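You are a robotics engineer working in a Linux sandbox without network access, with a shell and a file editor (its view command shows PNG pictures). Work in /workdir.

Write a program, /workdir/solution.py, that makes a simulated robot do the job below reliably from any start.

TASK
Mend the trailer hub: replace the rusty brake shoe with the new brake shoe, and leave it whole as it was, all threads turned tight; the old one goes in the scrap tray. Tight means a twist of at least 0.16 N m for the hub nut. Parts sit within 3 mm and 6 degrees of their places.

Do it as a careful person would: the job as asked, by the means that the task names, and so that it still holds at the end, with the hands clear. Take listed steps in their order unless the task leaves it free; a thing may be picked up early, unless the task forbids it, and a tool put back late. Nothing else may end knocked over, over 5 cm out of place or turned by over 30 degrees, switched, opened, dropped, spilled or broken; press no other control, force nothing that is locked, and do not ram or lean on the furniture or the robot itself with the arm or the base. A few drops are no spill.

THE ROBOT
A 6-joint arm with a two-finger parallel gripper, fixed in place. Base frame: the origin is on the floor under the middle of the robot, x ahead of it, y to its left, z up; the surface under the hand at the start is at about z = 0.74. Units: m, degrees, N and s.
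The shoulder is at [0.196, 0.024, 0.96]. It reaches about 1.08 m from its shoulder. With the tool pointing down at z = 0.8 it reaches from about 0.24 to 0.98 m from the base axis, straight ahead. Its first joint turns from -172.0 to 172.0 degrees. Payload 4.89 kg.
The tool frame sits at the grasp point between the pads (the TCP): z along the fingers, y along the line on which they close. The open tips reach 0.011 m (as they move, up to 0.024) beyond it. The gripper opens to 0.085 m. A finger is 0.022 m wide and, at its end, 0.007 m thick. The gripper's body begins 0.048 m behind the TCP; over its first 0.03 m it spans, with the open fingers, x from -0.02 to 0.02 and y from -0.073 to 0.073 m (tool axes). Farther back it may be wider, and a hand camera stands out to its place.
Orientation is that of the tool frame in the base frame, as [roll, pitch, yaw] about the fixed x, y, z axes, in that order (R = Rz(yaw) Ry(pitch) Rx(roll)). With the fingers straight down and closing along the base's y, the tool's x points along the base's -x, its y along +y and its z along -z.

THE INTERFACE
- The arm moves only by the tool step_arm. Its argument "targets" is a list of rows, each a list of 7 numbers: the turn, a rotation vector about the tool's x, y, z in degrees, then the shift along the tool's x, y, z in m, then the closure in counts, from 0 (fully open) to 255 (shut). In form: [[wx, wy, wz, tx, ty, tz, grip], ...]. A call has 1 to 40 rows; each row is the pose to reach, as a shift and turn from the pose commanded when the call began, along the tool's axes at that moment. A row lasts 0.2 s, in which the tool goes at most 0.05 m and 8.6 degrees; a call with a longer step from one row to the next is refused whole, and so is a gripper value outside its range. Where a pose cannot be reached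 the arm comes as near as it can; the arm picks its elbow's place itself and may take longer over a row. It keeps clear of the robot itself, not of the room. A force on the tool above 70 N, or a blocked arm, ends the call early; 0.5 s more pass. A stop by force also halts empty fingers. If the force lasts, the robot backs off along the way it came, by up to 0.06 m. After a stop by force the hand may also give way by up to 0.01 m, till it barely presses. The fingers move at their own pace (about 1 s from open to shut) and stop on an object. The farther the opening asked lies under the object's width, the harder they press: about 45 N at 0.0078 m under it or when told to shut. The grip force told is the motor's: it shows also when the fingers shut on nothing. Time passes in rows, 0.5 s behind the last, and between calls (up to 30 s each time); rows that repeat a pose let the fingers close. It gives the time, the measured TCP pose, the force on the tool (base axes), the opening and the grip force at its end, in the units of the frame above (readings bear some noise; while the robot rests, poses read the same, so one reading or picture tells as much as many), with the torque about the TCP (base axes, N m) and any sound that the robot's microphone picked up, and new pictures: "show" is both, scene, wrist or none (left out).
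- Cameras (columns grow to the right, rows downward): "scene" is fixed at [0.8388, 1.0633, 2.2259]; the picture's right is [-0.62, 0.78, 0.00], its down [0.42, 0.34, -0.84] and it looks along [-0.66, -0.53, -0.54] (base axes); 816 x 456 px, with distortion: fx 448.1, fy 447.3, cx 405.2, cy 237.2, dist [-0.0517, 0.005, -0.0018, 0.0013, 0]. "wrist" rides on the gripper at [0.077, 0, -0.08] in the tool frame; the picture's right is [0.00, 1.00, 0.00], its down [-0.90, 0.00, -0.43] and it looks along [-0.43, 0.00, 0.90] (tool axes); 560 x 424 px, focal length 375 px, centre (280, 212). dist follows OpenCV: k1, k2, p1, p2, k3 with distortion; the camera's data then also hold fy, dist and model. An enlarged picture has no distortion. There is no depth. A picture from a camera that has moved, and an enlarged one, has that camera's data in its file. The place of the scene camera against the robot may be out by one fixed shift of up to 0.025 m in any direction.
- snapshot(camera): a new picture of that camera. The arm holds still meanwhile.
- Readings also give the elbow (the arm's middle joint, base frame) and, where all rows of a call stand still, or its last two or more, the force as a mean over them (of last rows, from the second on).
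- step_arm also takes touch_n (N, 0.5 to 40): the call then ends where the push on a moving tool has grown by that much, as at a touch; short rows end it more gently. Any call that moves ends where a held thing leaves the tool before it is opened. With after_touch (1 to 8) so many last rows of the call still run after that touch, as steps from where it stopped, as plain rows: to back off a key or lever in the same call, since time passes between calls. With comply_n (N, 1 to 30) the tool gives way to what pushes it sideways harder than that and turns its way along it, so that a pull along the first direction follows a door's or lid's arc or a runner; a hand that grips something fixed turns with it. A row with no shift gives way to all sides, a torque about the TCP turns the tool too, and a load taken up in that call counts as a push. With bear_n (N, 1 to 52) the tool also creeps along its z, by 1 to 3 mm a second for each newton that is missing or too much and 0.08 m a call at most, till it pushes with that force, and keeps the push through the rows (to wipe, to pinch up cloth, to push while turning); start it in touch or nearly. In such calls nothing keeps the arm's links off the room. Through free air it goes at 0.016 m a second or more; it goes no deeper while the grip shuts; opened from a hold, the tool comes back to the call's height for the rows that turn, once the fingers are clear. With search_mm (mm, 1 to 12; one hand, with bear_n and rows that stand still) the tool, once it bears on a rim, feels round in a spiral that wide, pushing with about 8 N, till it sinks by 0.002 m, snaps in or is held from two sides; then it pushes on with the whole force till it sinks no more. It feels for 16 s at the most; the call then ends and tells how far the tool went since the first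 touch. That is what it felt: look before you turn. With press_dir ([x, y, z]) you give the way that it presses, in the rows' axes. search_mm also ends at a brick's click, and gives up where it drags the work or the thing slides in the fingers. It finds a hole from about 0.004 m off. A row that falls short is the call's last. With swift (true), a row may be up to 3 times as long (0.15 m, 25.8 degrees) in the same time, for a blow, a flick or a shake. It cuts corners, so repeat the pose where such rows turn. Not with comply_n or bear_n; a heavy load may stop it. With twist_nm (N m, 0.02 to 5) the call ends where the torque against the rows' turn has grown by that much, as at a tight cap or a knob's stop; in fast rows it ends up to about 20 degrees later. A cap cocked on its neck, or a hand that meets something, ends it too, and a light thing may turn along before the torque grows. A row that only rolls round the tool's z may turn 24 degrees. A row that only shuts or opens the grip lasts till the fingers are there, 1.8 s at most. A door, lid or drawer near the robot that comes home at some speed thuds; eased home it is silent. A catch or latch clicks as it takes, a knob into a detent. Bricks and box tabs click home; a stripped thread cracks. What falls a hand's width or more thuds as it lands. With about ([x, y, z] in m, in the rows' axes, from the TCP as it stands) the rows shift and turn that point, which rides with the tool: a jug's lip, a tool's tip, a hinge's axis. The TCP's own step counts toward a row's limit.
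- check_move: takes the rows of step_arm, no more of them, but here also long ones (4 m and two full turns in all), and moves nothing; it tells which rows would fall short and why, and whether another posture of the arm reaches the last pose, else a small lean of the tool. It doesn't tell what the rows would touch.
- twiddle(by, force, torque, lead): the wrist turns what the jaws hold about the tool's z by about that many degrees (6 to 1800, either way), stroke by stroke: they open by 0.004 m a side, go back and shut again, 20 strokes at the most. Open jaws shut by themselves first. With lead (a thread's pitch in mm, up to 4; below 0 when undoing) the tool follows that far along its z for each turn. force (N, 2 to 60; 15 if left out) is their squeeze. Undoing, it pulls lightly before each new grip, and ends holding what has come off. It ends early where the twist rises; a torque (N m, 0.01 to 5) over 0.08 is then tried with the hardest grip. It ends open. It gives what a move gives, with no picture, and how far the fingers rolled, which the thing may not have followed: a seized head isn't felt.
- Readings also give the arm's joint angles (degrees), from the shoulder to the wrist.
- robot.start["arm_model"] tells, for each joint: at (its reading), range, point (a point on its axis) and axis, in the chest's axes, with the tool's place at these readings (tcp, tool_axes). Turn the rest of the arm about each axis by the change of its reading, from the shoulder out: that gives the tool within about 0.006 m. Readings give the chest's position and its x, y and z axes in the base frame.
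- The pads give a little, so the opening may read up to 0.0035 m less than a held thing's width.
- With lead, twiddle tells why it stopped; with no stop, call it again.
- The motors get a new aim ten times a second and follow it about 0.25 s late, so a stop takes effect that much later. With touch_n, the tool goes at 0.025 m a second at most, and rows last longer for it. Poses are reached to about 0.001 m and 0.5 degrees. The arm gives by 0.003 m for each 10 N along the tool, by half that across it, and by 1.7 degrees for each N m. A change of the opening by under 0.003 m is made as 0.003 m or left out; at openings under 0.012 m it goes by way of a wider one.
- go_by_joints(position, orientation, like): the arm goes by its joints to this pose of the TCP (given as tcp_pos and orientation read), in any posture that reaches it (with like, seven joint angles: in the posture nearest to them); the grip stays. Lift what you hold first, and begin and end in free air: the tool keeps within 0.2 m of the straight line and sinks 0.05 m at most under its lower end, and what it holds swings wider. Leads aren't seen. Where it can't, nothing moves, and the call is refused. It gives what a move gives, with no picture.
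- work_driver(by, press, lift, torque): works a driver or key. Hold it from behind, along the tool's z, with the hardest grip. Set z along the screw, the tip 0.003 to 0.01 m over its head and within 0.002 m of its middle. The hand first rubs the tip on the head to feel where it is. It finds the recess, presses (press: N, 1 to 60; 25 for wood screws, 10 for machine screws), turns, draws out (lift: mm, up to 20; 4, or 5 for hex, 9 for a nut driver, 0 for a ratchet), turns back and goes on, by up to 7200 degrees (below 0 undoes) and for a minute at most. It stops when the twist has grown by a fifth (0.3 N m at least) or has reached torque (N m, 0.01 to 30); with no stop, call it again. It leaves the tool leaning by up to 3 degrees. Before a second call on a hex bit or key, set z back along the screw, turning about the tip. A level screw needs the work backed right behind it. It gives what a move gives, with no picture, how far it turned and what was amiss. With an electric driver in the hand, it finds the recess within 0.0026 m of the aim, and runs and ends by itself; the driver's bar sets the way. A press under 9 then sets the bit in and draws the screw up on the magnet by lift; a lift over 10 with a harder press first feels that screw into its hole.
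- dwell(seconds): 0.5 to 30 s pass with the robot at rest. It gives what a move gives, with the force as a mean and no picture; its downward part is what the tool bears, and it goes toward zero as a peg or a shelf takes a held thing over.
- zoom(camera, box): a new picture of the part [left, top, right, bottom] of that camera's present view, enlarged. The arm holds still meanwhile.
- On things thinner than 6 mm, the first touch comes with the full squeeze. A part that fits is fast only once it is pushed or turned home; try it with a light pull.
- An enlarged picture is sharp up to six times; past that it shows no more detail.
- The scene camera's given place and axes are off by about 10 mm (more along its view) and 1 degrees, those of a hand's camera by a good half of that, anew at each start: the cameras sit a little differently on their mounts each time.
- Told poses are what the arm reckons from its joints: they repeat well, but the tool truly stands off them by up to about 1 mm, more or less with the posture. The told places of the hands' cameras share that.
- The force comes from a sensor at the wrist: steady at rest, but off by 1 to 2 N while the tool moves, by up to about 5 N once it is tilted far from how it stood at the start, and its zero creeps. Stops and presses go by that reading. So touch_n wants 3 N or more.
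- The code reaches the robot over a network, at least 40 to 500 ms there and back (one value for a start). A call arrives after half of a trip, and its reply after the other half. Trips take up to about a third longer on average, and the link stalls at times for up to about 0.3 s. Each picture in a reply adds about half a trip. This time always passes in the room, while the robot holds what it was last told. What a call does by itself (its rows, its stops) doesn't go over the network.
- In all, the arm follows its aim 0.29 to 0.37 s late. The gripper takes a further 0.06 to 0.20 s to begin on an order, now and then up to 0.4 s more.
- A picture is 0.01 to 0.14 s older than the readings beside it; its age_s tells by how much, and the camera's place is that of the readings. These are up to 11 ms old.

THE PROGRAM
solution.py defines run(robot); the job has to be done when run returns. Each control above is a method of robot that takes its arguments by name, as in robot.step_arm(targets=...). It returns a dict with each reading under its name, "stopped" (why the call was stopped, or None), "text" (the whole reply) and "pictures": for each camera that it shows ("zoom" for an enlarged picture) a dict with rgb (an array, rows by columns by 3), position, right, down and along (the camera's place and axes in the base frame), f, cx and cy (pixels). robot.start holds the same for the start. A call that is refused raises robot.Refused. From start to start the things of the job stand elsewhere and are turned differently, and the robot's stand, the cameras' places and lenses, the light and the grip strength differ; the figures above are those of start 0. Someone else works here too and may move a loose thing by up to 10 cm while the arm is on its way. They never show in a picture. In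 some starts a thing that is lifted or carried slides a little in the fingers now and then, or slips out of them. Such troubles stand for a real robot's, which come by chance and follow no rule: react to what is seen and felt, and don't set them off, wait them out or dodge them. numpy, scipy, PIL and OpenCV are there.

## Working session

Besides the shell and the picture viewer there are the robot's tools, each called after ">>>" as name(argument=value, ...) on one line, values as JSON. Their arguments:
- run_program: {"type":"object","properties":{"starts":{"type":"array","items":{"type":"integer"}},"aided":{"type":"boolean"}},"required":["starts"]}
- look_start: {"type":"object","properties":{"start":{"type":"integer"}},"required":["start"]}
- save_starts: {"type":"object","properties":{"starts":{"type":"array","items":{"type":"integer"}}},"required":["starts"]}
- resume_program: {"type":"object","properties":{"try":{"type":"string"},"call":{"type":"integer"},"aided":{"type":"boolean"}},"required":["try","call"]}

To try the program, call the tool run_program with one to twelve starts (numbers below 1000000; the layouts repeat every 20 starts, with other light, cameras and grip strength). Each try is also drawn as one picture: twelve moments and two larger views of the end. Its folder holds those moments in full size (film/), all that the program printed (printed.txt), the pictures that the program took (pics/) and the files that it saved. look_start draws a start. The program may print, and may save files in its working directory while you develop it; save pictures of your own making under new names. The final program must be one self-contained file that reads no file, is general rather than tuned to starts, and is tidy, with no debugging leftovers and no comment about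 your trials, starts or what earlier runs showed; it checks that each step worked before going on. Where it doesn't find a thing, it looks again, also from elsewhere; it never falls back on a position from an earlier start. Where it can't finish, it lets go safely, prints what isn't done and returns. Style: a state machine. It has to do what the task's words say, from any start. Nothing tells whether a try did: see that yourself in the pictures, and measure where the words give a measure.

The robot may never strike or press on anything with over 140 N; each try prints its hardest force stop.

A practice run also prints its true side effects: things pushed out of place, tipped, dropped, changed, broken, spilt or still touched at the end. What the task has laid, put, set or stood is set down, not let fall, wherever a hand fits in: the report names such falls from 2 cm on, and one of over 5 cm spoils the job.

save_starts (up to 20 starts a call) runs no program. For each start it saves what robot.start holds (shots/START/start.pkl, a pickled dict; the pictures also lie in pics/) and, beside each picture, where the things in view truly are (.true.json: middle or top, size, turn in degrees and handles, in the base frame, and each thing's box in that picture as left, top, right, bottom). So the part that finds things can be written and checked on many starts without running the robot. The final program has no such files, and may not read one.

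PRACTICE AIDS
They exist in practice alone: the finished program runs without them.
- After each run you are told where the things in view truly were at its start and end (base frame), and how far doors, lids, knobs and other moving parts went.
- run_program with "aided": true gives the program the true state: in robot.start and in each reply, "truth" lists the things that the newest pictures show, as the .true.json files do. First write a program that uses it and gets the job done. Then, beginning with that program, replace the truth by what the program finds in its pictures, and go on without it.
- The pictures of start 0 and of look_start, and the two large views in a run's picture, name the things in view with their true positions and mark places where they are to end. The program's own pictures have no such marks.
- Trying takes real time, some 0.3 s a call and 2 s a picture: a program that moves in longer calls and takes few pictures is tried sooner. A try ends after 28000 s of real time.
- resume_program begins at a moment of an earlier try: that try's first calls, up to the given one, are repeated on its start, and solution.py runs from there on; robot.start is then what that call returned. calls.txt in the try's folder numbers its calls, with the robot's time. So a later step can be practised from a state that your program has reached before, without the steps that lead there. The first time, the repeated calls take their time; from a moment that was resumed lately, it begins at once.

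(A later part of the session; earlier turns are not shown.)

>>> run_program(starts=[100,143,146,152], aided=true)

```text
start 100: the program ran to its end; ended at 1275 s after 714 calls; force stops 0; side effects: none; picture: runs/041_start100/film.png
truly, at the start (base frame, m): brake shoe middle [0.447, -0.616, 0.761], turned 171.0 degrees; brake drum middle [0.27, -0.67, 0.815], turned 180.0 degrees; dust cap middle [0.27, -0.67, 0.87], turned 180.0 degrees; shoe scrap top [0.605, -0.595, 0.749], turned 180.0 degrees
truly, at the end (base frame, m): brake drum middle [0.27, -0.67, 0.815], turned -180.0 degrees; dust cap middle [0.27, -0.67, 0.87], turned 175.0 degrees; rusty brake shoe middle [0.599, -0.589, 0.765], turned -179.0 degrees; shoe scrap top [0.605, -0.595, 0.749], turned 180.0 degrees; stub axle stand middle [0.27, -0.67, 0.816], turned 180.0 degrees; brake pan middle [0.27, -0.65, 0.746], turned 180.0 degrees; brake leaflet middle [0.336, -0.993, 0.873], turned -177.0 degrees; scrap tray middle [0.605, -0.595, 0.76], turned 180.0 degrees
fit the thrust washer: it has left the fingers
The hub has its new shoe and is whole again; the rusty shoe is in the scrap tray.
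END t 1274.8 calls 714

start 143: the program ran to its end; ended at 1418 s after 737 calls; force stops 0; side effects: none; picture: runs/041_start143/film.png
truly, at the start (base frame, m): brake shoe middle [0.794, -0.168, 0.761], turned -135.0 degrees; brake drum middle [0.736, -0.353, 0.815], turned -135.0 degrees; dust cap middle [0.736, -0.353, 0.87], turned -135.0 degrees; shoe scrap top [0.919, -0.063, 0.749], turned -135.0 degrees
truly, at the end (base frame, m): brake drum middle [0.735, -0.354, 0.815], turned -135.0 degrees; dust cap middle [0.735, -0.354, 0.87], turned -135.0 degrees; rusty brake shoe middle [0.913, -0.064, 0.765], turned -133.0 degrees; shoe scrap top [0.919, -0.063, 0.749], turned -135.0 degrees; stub axle stand middle [0.736, -0.353, 0.816], turned -135.0 degrees; brake pan middle [0.721, -0.339, 0.746], turned -135.0 degrees; brake leaflet middle [1.001, -0.507, 0.873], turned -138.0 degrees; scrap tray middle [0.919, -0.063, 0.76], turned -135.0 degrees
fit the thrust washer: it has left the fingers
The hub has its new shoe and is whole again; the rusty shoe is in the scrap tray.
END t 1418.2 calls 737

start 146: the program did not end by itself; ended at 46836 s after 33260 calls; force stops 0; side effects: brake shoe b on the floor; picture: runs/041_start146/film.png
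truly, at the start (base frame, m): brake shoe middle [0.793, -0.027, 0.761], turned -135.0 degrees; brake drum middle [0.735, -0.212, 0.815], turned -135.0 degrees; dust cap middle [0.735, -0.212, 0.87], turned -135.0 degrees; shoe scrap top [0.919, 0.078, 0.749], turned -135.0 degrees
truly, at the end (base frame, m): brake shoe middle [0.874, -0.139, 0.761], turned -168.0 degrees; return spring middle [0.735, -0.104, 0.758], turned -180.0 degrees; return spring middle [0.739, -0.039, 0.749], turned 135.0 degrees; large bearing middle [0.735, -0.212, 0.79], turned -135.0 degrees; spacer tube middle [0.735, -0.212, 0.823], turned -135.0 degrees; brake drum middle [0.584, -0.429, 0.783], turned -135.0 degrees; small bearing middle [0.525, -0.229, 0.752], turned -135.0 degrees; thrust washer middle [0.658, -0.089, 0.748], turned -141.0 degrees; hub nut middle [0.612, -0.135, 0.753], turned 105.0 degrees; dust cap middle [0.481, -0.304, 0.769], turned -135.0 degrees; rusty brake shoe middle [0.7, -0.246, 0.803], turned -131.0 degrees; shoe scrap top [0.919, 0.078, 0.749], turned -135.0 degrees

start 152: the program ran to its end; ended at 1901 s after 1041 calls; force stops 0; side effects: none; picture: runs/041_start152/film.png
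truly, at the start (base frame, m): brake shoe middle [0.723, -0.098, 0.761], turned -135.0 degrees; brake drum middle [0.665, -0.283, 0.815], turned -135.0 degrees; dust cap middle [0.665, -0.283, 0.87], turned -135.0 degrees; shoe scrap top [0.849, 0.007, 0.749], turned -135.0 degrees
truly, at the end (base frame, m): brake drum middle [0.664, -0.283, 0.815], turned -135.0 degrees; hub nut middle [0.493, -0.355, 0.76], turned -38.0 degrees; dust cap middle [0.664, -0.283, 0.87], turned -134.0 degrees; rusty brake shoe middle [0.839, 0.008, 0.765], turned -135.0 degrees; shoe scrap top [0.849, 0.007, 0.749], turned -135.0 degrees; stub axle stand middle [0.665, -0.283, 0.816], turned -135.0 degrees; brake pan middle [0.651, -0.269, 0.746], turned -135.0 degrees; brake leaflet middle [0.899, -0.44, 0.873], turned -139.0 degrees; scrap tray middle [0.849, 0.007, 0.76], turned -135.0 degrees
SKIP fit the hub nut too many attempts
The hub has its new shoe and is whole again; the rusty shoe is in the scrap tray.
END t 1900.7 calls 1041
```

```bash
cd /workdir; python lg.py '041*'
```

```text
== 041_start100 END t 1274.8 calls 714
 #5 take off the thrust washer 29s g1 i0 DROP (21 90 153); left
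 #9 take off the steady cap 50s g2 i0 DROP (-132 52 85); left
 #10 take off the steady spring 29s g1 i0 DROP (-130 15 101); left
 #12 take off the return spring 59s g2 i0 DROP (-77 77 121); left
 #14 scrap the rusty brake shoe 67s g2 i0 DROP (-154 26 128); left
 #15 fit the new brake shoe 107s g2 i1 DROP (108 121 139); left
 #18 fit the steady spring 96s g3 i1 DROP (-57 -0 131); left
 #19 fit the steady cap 82s g2 i1 DROP (-102 47 110); left
 #23 fit the small bearing 111s g3 i1 DROP (-36 31 192); left
 #24 fit the thrust washer 58s g2 i1 DROP (26 121 66); left
== 041_start143 END t 1418.2 calls 737
 #12 take off the return spring 41s g1 i0 DROP (-70 67 147); left
 #14 scrap the rusty brake shoe 71s g2 i0 DROP (-123 91 140); left
 #15 fit the new brake shoe 79s g2 i1 DROP (150 65 112); left
 #16 fit the return spring 332s g6 i1 DROP (-28 122 204); left
 #22 fit the brake drum 95s g3 i1 DROP (-230 -20 166); left; it has slid in the fingers
 #24 fit the thrust washer 63s g2 i1 DROP (21 90 153); left
== 041_start146 #16 fit the return spring t=1468 call=514
 #9 take off the steady cap 59s g2 i0 DROP (-120 44 101); left
 #12 take off the return spring 124s g2 i0 DROP (-45 28 201); left
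 #14 scrap the rusty brake shoe 392s g1 i0 DROP (-68 30 128); left; the rusty brake shoe is nowhere to be seen; mirage; mirage; SKIP scrap the rusty brake shoe too many attempts
 #15 fit the new brake shoe 540s g4 i0 left; DROP (-60 156 129); left; mirage; met; mirage; left; SKIP fit the new brake shoe too many attempts
== 041_start152 END t 1900.7 calls 1041
 #3 take off the dust cap 46s g1 i0 DROP (-52 25 214); left
 #4 take off the hub nut 116s g2 i0 DROP (-16 68 167); left
 #6 take off the small bearing 35s g1 i0 DROP (-82 96 133); left
 #9 take off the steady cap 34s g1 i0 DROP (-102 31 111); left
 #12 take off the return spring 53s g1 i0 DROP (-77 -77 96); left
 #14 scrap the rusty brake shoe 115s g3 i0 DROP (-90 156 129); left
 #17 fit the return spring 140s g3 i1 DROP (45 62 181); left
 #18 fit the steady spring 69s g2 i1 DROP (-57 0 131); left
 #19 fit the steady cap 265s g9 i8 DROP (-275 70 150); left; left; SKIP fit the steady cap too many attempts
 #23 fit the small bearing 118s g3 i1 DROP (-72 113 103); left
 #24 fit the thrust washer 58s g2 i1 DROP (31 131 99); left
 #25 fit the hub nut 507s g6 i0 DROP (-4 19 191); left; noclose; noclose; noclose; noclose; noclose; SKIP fit the hub nut too many attempts
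```

```bash
cd /workdir; ls runs/041_start146 | wc -l; ls runs/041_start146 | grep pkl | tail -5; sed -n '512,560p' runs/041_start146/calls.txt | awk '{printf "%s:%s:%s ",$1,$2,substr($4,1,5)}'; echo; tail -14 runs/041_start146/calls.txt | cut -c1-160; python lg.py 041_start146 12 14 15 16; tail -3 runs/041_start146/printed.txt
```

```text
138
v109_APPROACH_return-spring.pkl
v110_APPROACH_return-spring.pkl
v111_LOCATE_return-spring.pkl
v112_APPROACH_return-spring.pkl
v113_APPROACH_return-spring.pkl
512:1464.2:check 513:1466.0:step_ 514:1468.1:step_ 515:1468.5:check 516:1476.5:step_ 517:1476.8:snaps 518:1477.5:check 519:1477.9:check 520:1478.2:check 521:1481.4:step_ 522:1481.7:snaps 523:1484.9:step_ 524:1485.2:snaps 525:1506.2:check 526:1508.4:step_ 527:1510.4:step_ 528:1512.6:step_ 529:1513.9:step_ 530:1514.3:check 531:1514.6:check 532:1521.4:step_ 533:1523.0:step_ 534:1525.0:step_ 535:1525.3:check 536:1528.7:step_ 537:1529.1:snaps 538:1538.2:check 539:1538.6:check 540:1539.0:check 541:1547.2:step_ 542:1547.5:snaps 543:1550.7:step_ 544:1551.0:snaps 545:1572.3:check 546:1574.2:step_ 547:1576.8:step_ 548:1578.6:step_ 549:1579.9:step_ 550:1580.5:check 551:1580.8:check 552:1589.8:step_ 553:1591.7:step_ 554:1594.2:step_ 555:1595.6:step_ 556:1596.3:check 557:1596.6:check 558:1600.5:step_ 559:1603.0:step_ 560:1604.8:step_ 
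33247 46817.5 s step_arm
33248 46818.9 s step_arm
33249 46820.3 s step_arm
33250 46821.7 s step_arm
33251 46823.0 s step_arm
33252 46824.4 s step_arm
33253 46825.8 s step_arm
33254 46827.1 s step_arm
33255 46828.5 s step_arm
33256 46829.9 s step_arm
33257 46831.3 s step_arm
33258 46832.6 s step_arm
33259 46834.1 s step_arm
33260 46835.4 s step_arm
== 041_start146 #16 fit the return spring t=1468 call=514
#12 take off the return spring t=388 call=216
  LOCATE v32 .94/.44d1.6t0 seated err(-1 -1 -0) tt 0
  GRIP w=.046 yaw 90 lean 0 cost .0 fits True
DROP return spring at (-45 28 201)
  SET_DOWN v33 (-63 56 174)
take off the return spring: it has left the fingers
  LOCATE v33 S[.92/.42] (-31 -33 41) tilt 117 err(24 -19 -7) tt 154
  APPROACH v34 S[.92/.42] S[.89/.33] S[.92/.33] (-37 9 59) tilt 160 err(-3 0 6) tt 154
  GRIP w=.0024 yaw -136 lean 0 cost 2.5 fits False
  SET_DOWN v36 (70 168 103)
  LOCATE v36 S[.98/.52] (157 161 3) tilt 73 err(-1 -1 -2) tt 86
  APPROACH v37 S[.98/.52] S[1.00/.48] S[1.00/.46] (158 160 9) tilt 83 err(-0 -1 1) tt 86
#14 scrap the rusty brake shoe t=536 call=271
  LOCATE v41 1.00/.46d4.3t0 seated err(-4 3 1) tt 0
  GRIP w=.0068 yaw 66 lean 0 cost .0 fits False
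DROP rusty brake shoe at (-68 30 128)
scrap the rusty brake shoe: it has left the fingers
  LOCATE v42 S[.53/.19] S[.38/.14] S[.40/.16] S[.53/.15] S[.37/.13] S[.38/.14] S[.29/.08] S[.61/.19] S[.00/.03] S[.42/.16] S[.07/.06] S[.32/.08] S[.40/.12] S[.32/.07] (-9
scrap the rusty brake shoe: the rusty brake shoe is nowhere to be seen
  LOCATE v56 S[.55/.20] S[.45/.15] S[.40/.18] S[.53/.16] S[.42/.13] S[.80/.27] S[.32/.08] S[.48/.16] S[.00/.04] S[.38/.16] S[.02/.06] S[.13/.06] S[.40/.13] S[.30/.07] (-5
  APPROACH v70 S[.80/.27] S[.30/.14] S[.47/.16] (-51 13 89) tilt 56 err(-7 13 21) tt 58
scrap the rusty brake shoe: it is not where it seemed to be
  LOCATE v72 S[.62/.21] S[.61/.20] S[.40/.16] S[.38/.15] S[.31/.11] S[.88/.30] (-53 18 83) tilt 55 err(-10 14 15) tt 58
  APPROACH v78 S[.88/.30] S[.32/.14] S[.40/.14] (-53 18 83) tilt 55 err(-10 14 15) tt 58
scrap the rusty brake shoe: it is not where it seemed to be
SKIP scrap the rusty brake shoe too many attempts
#15 fit the new brake shoe t=928 call=401
  LOCATE v80 .99/.67d.4t1 (160 90 18) tilt 1 err(-0 0 2) tt 0
  GRIP w=.0068 yaw 110 lean 0 cost .0 fits True
fit the new brake shoe: it has left the fingers
  LOCATE v83 S[1.00/.63] (161 88 18) tilt 3 err(-0 0 3) tt 0
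  GRIP w=.0068 yaw 111 lean 0 cost .0 fits True
DROP new brake shoe at (-60 156 129)
fit the new brake shoe: it has left the fingers
  LOCATE v86 S[.52/.28] S[.52/.32] S[.66/.39] S[.58/.34] S[.88/.46] (58 36 45) tilt 18 err(-22 20 -3) tt 0
  APPROACH v91 S[.88/.46] S[.70/.33] S[.49/.31] (58 36 45) tilt 18 err(-22 20 -3) tt 0
fit the new brake shoe: it is not where it seemed to be
  LOCATE v93 S[.66/.35] S[.93/.48] (64 13 57) tilt 20 err(-5 11 9) tt 0
  APPROACH v95 S[.93/.48] S[.63/.30] S[.65/.35] (50 36 48) tilt 15 err(-24 14 2) tt 0
  GRIP w=.0184 yaw -13 lean 15 cost .4 fits True
fit the new brake shoe: the fingers met something on their way
  LOCATE v97 .60/.26d5.5t15 S[.79/.35] .59/.29d1.0t15 S[.93/.45] (63 16 63) tilt 18 err(-9 12 15) tt 0
  APPROACH v99 S[.93/.45] S[.82/.38] S[.63/.32] (63 16 63) tilt 18 err(-9 12 15) tt 0
fit the new brake shoe: it is not where it seemed to be
  LOCATE v101 S[.80/.36] S[.88/.43] (66 21 51) tilt 25 err(-8 16 2) tt 0
  APPROACH v103 S[.88/.43] S[.57/.34] S[.66/.33] (60 13 46) tilt 0 err(-8 7 1) tt 0
  GRIP w=.0072 yaw -57 lean 40 cost 4.0 fits False
  SET_DOWN v105 (54 53 214)
fit the new brake shoe: it has left the fingers
SKIP fit the new brake shoe too many attempts
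#16 fit the return spring t=1468 call=514
```

View /workdir/runs/041_start146/film.png

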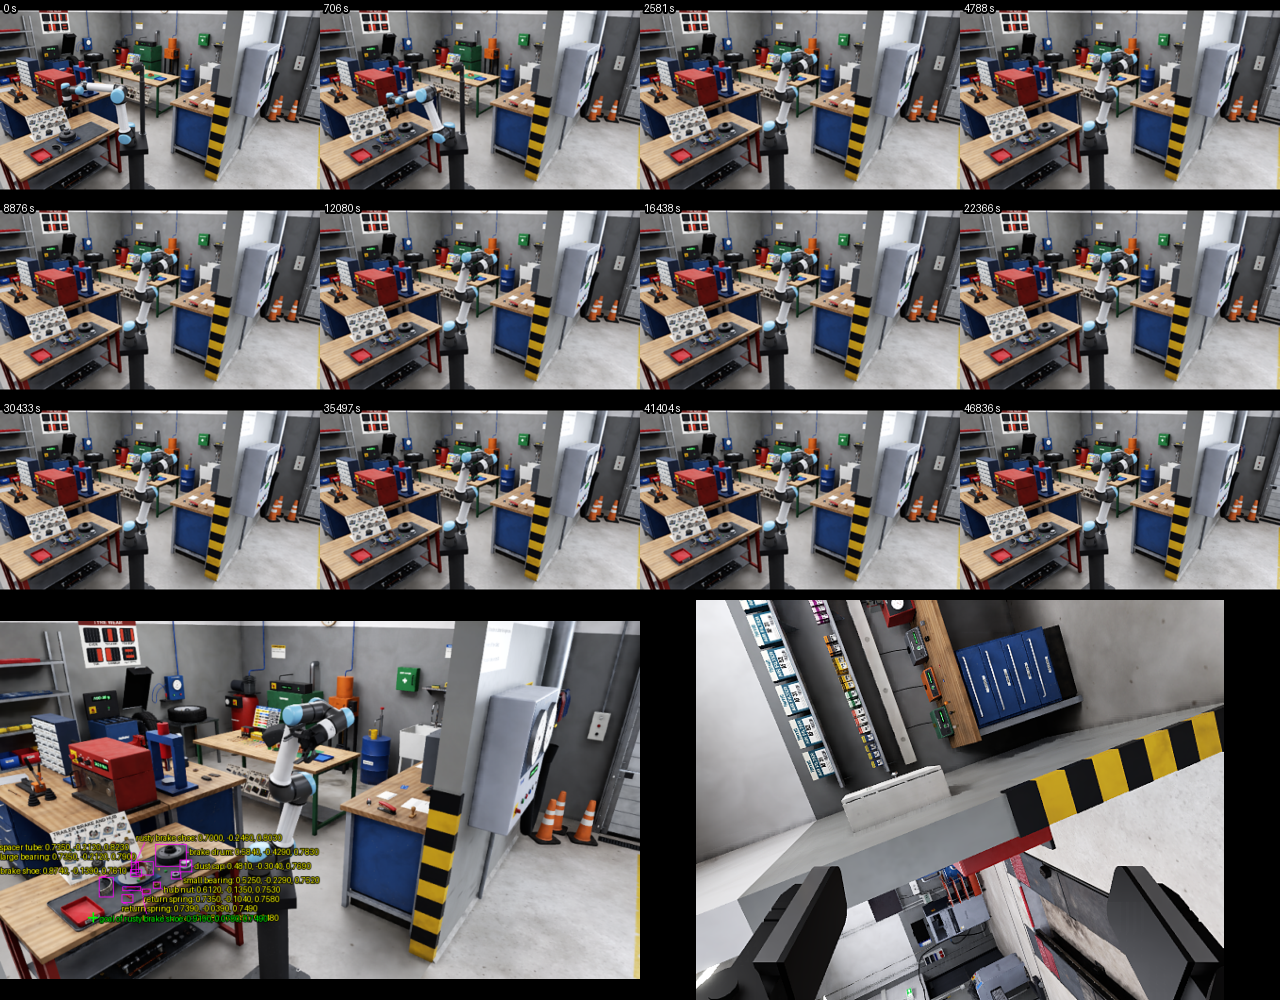

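```bash
cd /workdir && sed -n '560,600p' runs/041_start146/calls.txt | awk '{printf "%s:%s:%s ",$1,$2,substr($4,1,5)}'; echo; grep -c check runs/041_start146/calls.txt; grep -n check runs/041_start146/calls.txt | tail -1; grep -v -e 'step_arm$' -e 'check_move$' -e 'snapshot$' runs/041_start146/calls.txt | awk '$1>400' | head -8 | cut -c1-200; grep -A4 -m1 'GRIP w=0.0068 yaw 110' runs/041_start146/log.txt | cut -c1-200; grep -B3 -A1 'left the tool' runs/035_start1{03,13,36}/printed.txt | grep -B3 -A1 'w 0.0 ' | cut -c1-220;  python lg.py 041_start152 14 19 25
```

```text
560:1604.8:step_ 561:1605.2:check 562:1609.6:step_ 563:1609.9:snaps 564:1614.1:check 565:1614.5:check 566:1614.8:check 567:1621.4:step_ 568:1621.8:snaps 569:1624.9:step_ 570:1625.2:snaps 571:1638.6:check 572:1641.0:step_ 573:1643.0:step_ 574:1644.5:step_ 575:1646.0:step_ 576:1646.4:check 577:1646.7:check 578:1653.1:step_ 579:1656.5:step_ 580:1658.7:step_ 581:1659.1:check 582:1662.0:step_ 583:1663.3:step_ 584:1664.7:step_ 585:1666.1:step_ 586:1667.4:step_ 587:1668.8:step_ 588:1670.3:step_ 589:1671.6:step_ 590:1673.0:step_ 591:1674.4:step_ 592:1675.8:step_ 593:1677.2:step_ 594:1678.5:step_ 595:1679.9:step_ 596:1681.3:step_ 597:1682.7:step_ 598:1684.1:step_ 599:1686.4:step_ 600:1687.9:step_ 
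183
581:581 1659.1 s check_move
  GRIP w=0.0068 yaw 110 lean 0 cost 0.0 fits True
      [416] step_arm [] stopped in row 2: the held thing left the tool; the commanded pose is  F [0.1, -0.1, 0.5] w 0.0 at (150 65 60)
fit the new brake shoe: it has left the fingers
  RECOVER v83 (150 65 100)
  LOCATE v83 S[1.00/0.63] (161 88 18) tilt 3 err(-0 0 3) true tilt 0
runs/035_start103/printed.txt-#14 scrap the rusty brake shoe t=331 call=207
runs/035_start103/printed.txt-  LOCATE v31 1.00/0.46d0.6t0 seated err(-1 -1 0) true tilt 0
runs/035_start103/printed.txt-  GRIP w=0.0068 yaw 70 cost 0.0 fits False
runs/035_start103/printed.txt:      [215] step_arm [] stopped in row 4: the held thing left the tool; the commanded pose is  F [0.4, 0.0, -0.2] w 0.0 at (-69 25 115)
runs/035_start103/printed.txt-scrap the rusty brake shoe: it has left the fingers
--
runs/035_start113/printed.txt-  LOCATE v70 1.00/0.69d0.3t0 (33 142 3) tilt 0 err(-0 0 1) true tilt 0
runs/035_start113/printed.txt-  APPROACH v71 1.00/0.56d0.3t3 1.00/0.55d0.1t0 1.00/0.69d0.3t0 1.00/0.49d0.3t0 1.00/0.59d0.0t0 (34 142 3) tilt 0 err(-0 1 1) true tilt 0
runs/035_start113/printed.txt-  GRIP w=0.038 yaw 90 cost 0.0 fits True
runs/035_start113/printed.txt:      [412] step_arm [] stopped in row 4: the held thing left the tool; the commanded pose is  F [-0.2, -0.3, 0.1] w 0.0 at (30 123 120)
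runs/035_start113/printed.txt-fit the thrust washer: it has left the fingers
--
runs/035_start136/printed.txt-#14 scrap the rusty brake shoe t=370 call=216
runs/035_start136/printed.txt-  LOCATE v33 1.00/0.41d0.5t0 seated err(-0 -0 1) true tilt 0
runs/035_start136/printed.txt-  GRIP w=0.0067 yaw 70 cost 0.0 fits False
runs/035_start136/printed.txt:      [226] step_arm [] stopped in row 8: the held thing left the tool; the commanded pose is  F [0.3, -1.0, -0.2] w 0.0 at (11 43 210)
runs/035_start136/printed.txt-  SET_DOWN v34 (11 43 210)
== 041_start152 END t 1900.7 calls 1041
#14 scrap the rusty brake shoe t=458 call=272
  LOCATE v46 1.00/.43d.6t0 seated err(-0 2 1) tt 0
  GRIP w=.0069 yaw 70 lean 0 cost .0 fits False
DROP rusty brake shoe at (-90 156 129)
  SET_DOWN v47 (-90 156 120)
scrap the rusty brake shoe: it has left the fingers
  LOCATE v47 S[.93/.32] (-129 119 23) tilt 89 err(-1 4 4) tt 90
  APPROACH v48 S[.93/.32] S[.75/.25] S[.70/.29] (-130 116 18) tilt 90 err(-0 1 -0) tt 90
  GRIP w=.0327 yaw 93 lean 0 cost 1.5 fits False
  SET_DOWN v50 (-377 48 71)
  LOCATE v50 S[1.00/.39] (-342 93 18) tilt 34 err(3 -2 3) tt 0
  GRIP w=.0069 yaw -88 lean 0 cost .0 fits False
  SET_DOWN v53 (306 108 89)
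  LOCATE v53 .81/.33d1.3t0 .96/.54d.0t0 (315 83 16) tilt 0 err(-1 0 -3) tt 0
#19 fit the steady cap t=869 call=495
  LOCATE v85 .82/.32d.1t90 (-275 70 8) tilt 90 err(-0 1 1) tt 90
  APPROACH v86 S[1.00/.34] S[1.00/.32] S[.94/.33] (-275 70 8) tilt 90 err(-0 1 1) tt 90
  GRIP w=.0149 yaw 62 lean 0 cost .0 fits False
DROP steady cap at (-275 70 150)
  SET_DOWN v88 (-276 69 203)
fit the steady cap: it has left the fingers
  LOCATE v88 S[1.00/.39] (-304 56 8) tilt 2 err(-1 2 3) tt 180
  GRIP w=.0152 yaw 105 lean 0 cost .0 fits True
   1x in (0.5 -0.6 -0.9) [-0.3  0.   0.2]
  INSERT v91 .85/.27d.8t0 (-57 -1 127)
  PRESS fast False
  LOCATE v92 1.00/.41d.9t0 seated err(-0 1 1) tt 180
  PRESS fast False
  LOCATE v93 1.00/.39d1.0t0 seated err(-0 2 1) tt 180
  GRIP w=.0152 yaw 180 lean 0 cost .0 fits True
   1x in (-0.2 -1.0 0.3) [ 0.7 -1.   1.3]
  INSERT v94 .82/.23d.6t0 (-57 -1 127)
  PRESS fast False
  LOCATE v95 1.00/.40d.8t0 seated err(-0 1 1) tt 180
  GRIP w=.0149 yaw 180 lean 0 cost .0 fits True
   1x in (-0.2 -1.1 -0.1) [0.9 0.4 0.5]
  INSERT v96 .82/.24d.7t0 (-57 -1 128)
  PRESS fast False
  LOCATE v97 1.00/.37d.7t0 seated err(-1 1 1) tt 180
  GRIP w=.0149 yaw 180 lean 0 cost .0 fits True
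   1x in (0.2 -0.5 0.3) [-0.3 -1.2  0.8]
  INSERT v98 .79/.23d.5t0 (-57 -0 129)
  PRESS fast False
  LOCATE v99 1.00/.40d.4t0 seated err(-0 1 1) tt 180
  GRIP w=.0149 yaw 180 lean 0 cost .0 fits True
fit the steady cap: it has left the fingers
  LOCATE v100 1.00/.42d.7t0 seated err(-0 1 1) tt 180
  GRIP w=.0155 yaw 180 lean 0 cost .0 fits True
   1x in (0.4 -0.7 0.2) [0.4 0.6 0.7]
  INSERT v101 .88/.25d1.0t0 (-57 -0 128)
  PRESS fast False
  LOCATE v102 1.00/.41d.7t0 seated err(-1 1 1) tt 180
  GRIP w=.0149 yaw 180 lean 0 cost .0 fits True
   2x in (-0.0 -0.5 7.6) [-1.3 -3.   0.2]
  INSERT v103 .82/.23d1.3t0 (-56 -0 134)
  PRESS fast False
  LOCATE v104 1.00/.39d.4t0 seated err(-0 1 1) tt 180
  GRIP w=.0149 yaw 180 lean 0 cost .0 fits True
   1x in (0.4 -0.1 0.1) [ 0.2 -0.8  1.1]
  INSERT v105 .79/.24d1.0t0 (-56 0 127)
  PRESS fast False
SKIP fit the steady cap too many attempts
#25 fit the hub nut t=1349 call=807
  LOCATE v132 1.00/.87d.2t0 (-33 142 8) tilt 0 err(0 1 0) tt 0
  GRIP w=.03 yaw 90 lean 0 cost .0 fits True
DROP hub nut at (-4 19 191)
fit the hub nut: it has left the fingers
  LOCATE v135 .45/.14d.8t0 S[.65/.24] S[.83/.35] (-1 12 140) tilt 10 err(162 81 125) tt 90
  APPROACH v137 S[.83/.35] S[.78/.34] S[.70/.31] (-1 8 135) tilt 16 err(165 78 120) tt 90
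  GRIP w=.0191 yaw 94 lean 0 cost .4 fits False
fit the hub nut: the fingers have not closed on it
  LOCATE v139 .65/.25d.3t16 S[.65/.26] .68/.30d.9t16 S[.73/.30] .47/.13d.6t0 S[.78/.38] S[.53/.25] .67/.29d7.1t16 S[.72/.32] S[.52/.26] S[.52/.26] S[.77/.38] S[.78/.35] S
  APPROACH v153 S[.78/.38] S[.58/.23] S[.65/.27] (-6 0 129) tilt 17 no truth
  GRIP w=.0191 yaw -162 lean 20 cost 2.0 fits False
fit the hub nut: the fingers have not closed on it
  LOCATE v155 .48/.16d.8t0 .65/.23d1.0t17 S[.63/.26] S[.82/.35] .40/.09d1.5t0 .68/.31d.7t17 S[.80/.35] S[.55/.24] .45/.12d6.0t17 S[.48/.27] S[.70/.31] S[.52/.25] S[.77/.3
  APPROACH v169 S[.82/.35] S[.72/.33] S[.63/.29] (-1 12 137) tilt 6 err(162 81 122) tt 90
  GRIP w=.0188 yaw 113 lean 0 cost .3 fits False
fit the hub nut: the fingers have not closed on it
  LOCATE v171 .43/.14d.9t0 .68/.25d.1t6 S[.63/.26] .40/.13d1.6t0 .62/.30d1.4t6 S[.67/.29] .48/.14d1.5t0 S[.82/.37] S[.50/.22] .47/.14d4.1t0 .43/.11d1.4t6 S[.70/.32] S[.67
  APPROACH v185 S[.82/.37] S[.60/.26] S[.67/.31] (-7 0 129) tilt 11 no truth
  GRIP w=.0191 yaw -163 lean 0 cost .0 fits False
fit the hub nut: the fingers have not closed on it
  LOCATE v187 .53/.14d1.0t0 seated no truth
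  GRIP w=.0191 yaw 84 lean 0 cost .0 fits True
fit the hub nut: the fingers have not closed on it
SKIP fit the hub nut too many attempts
```

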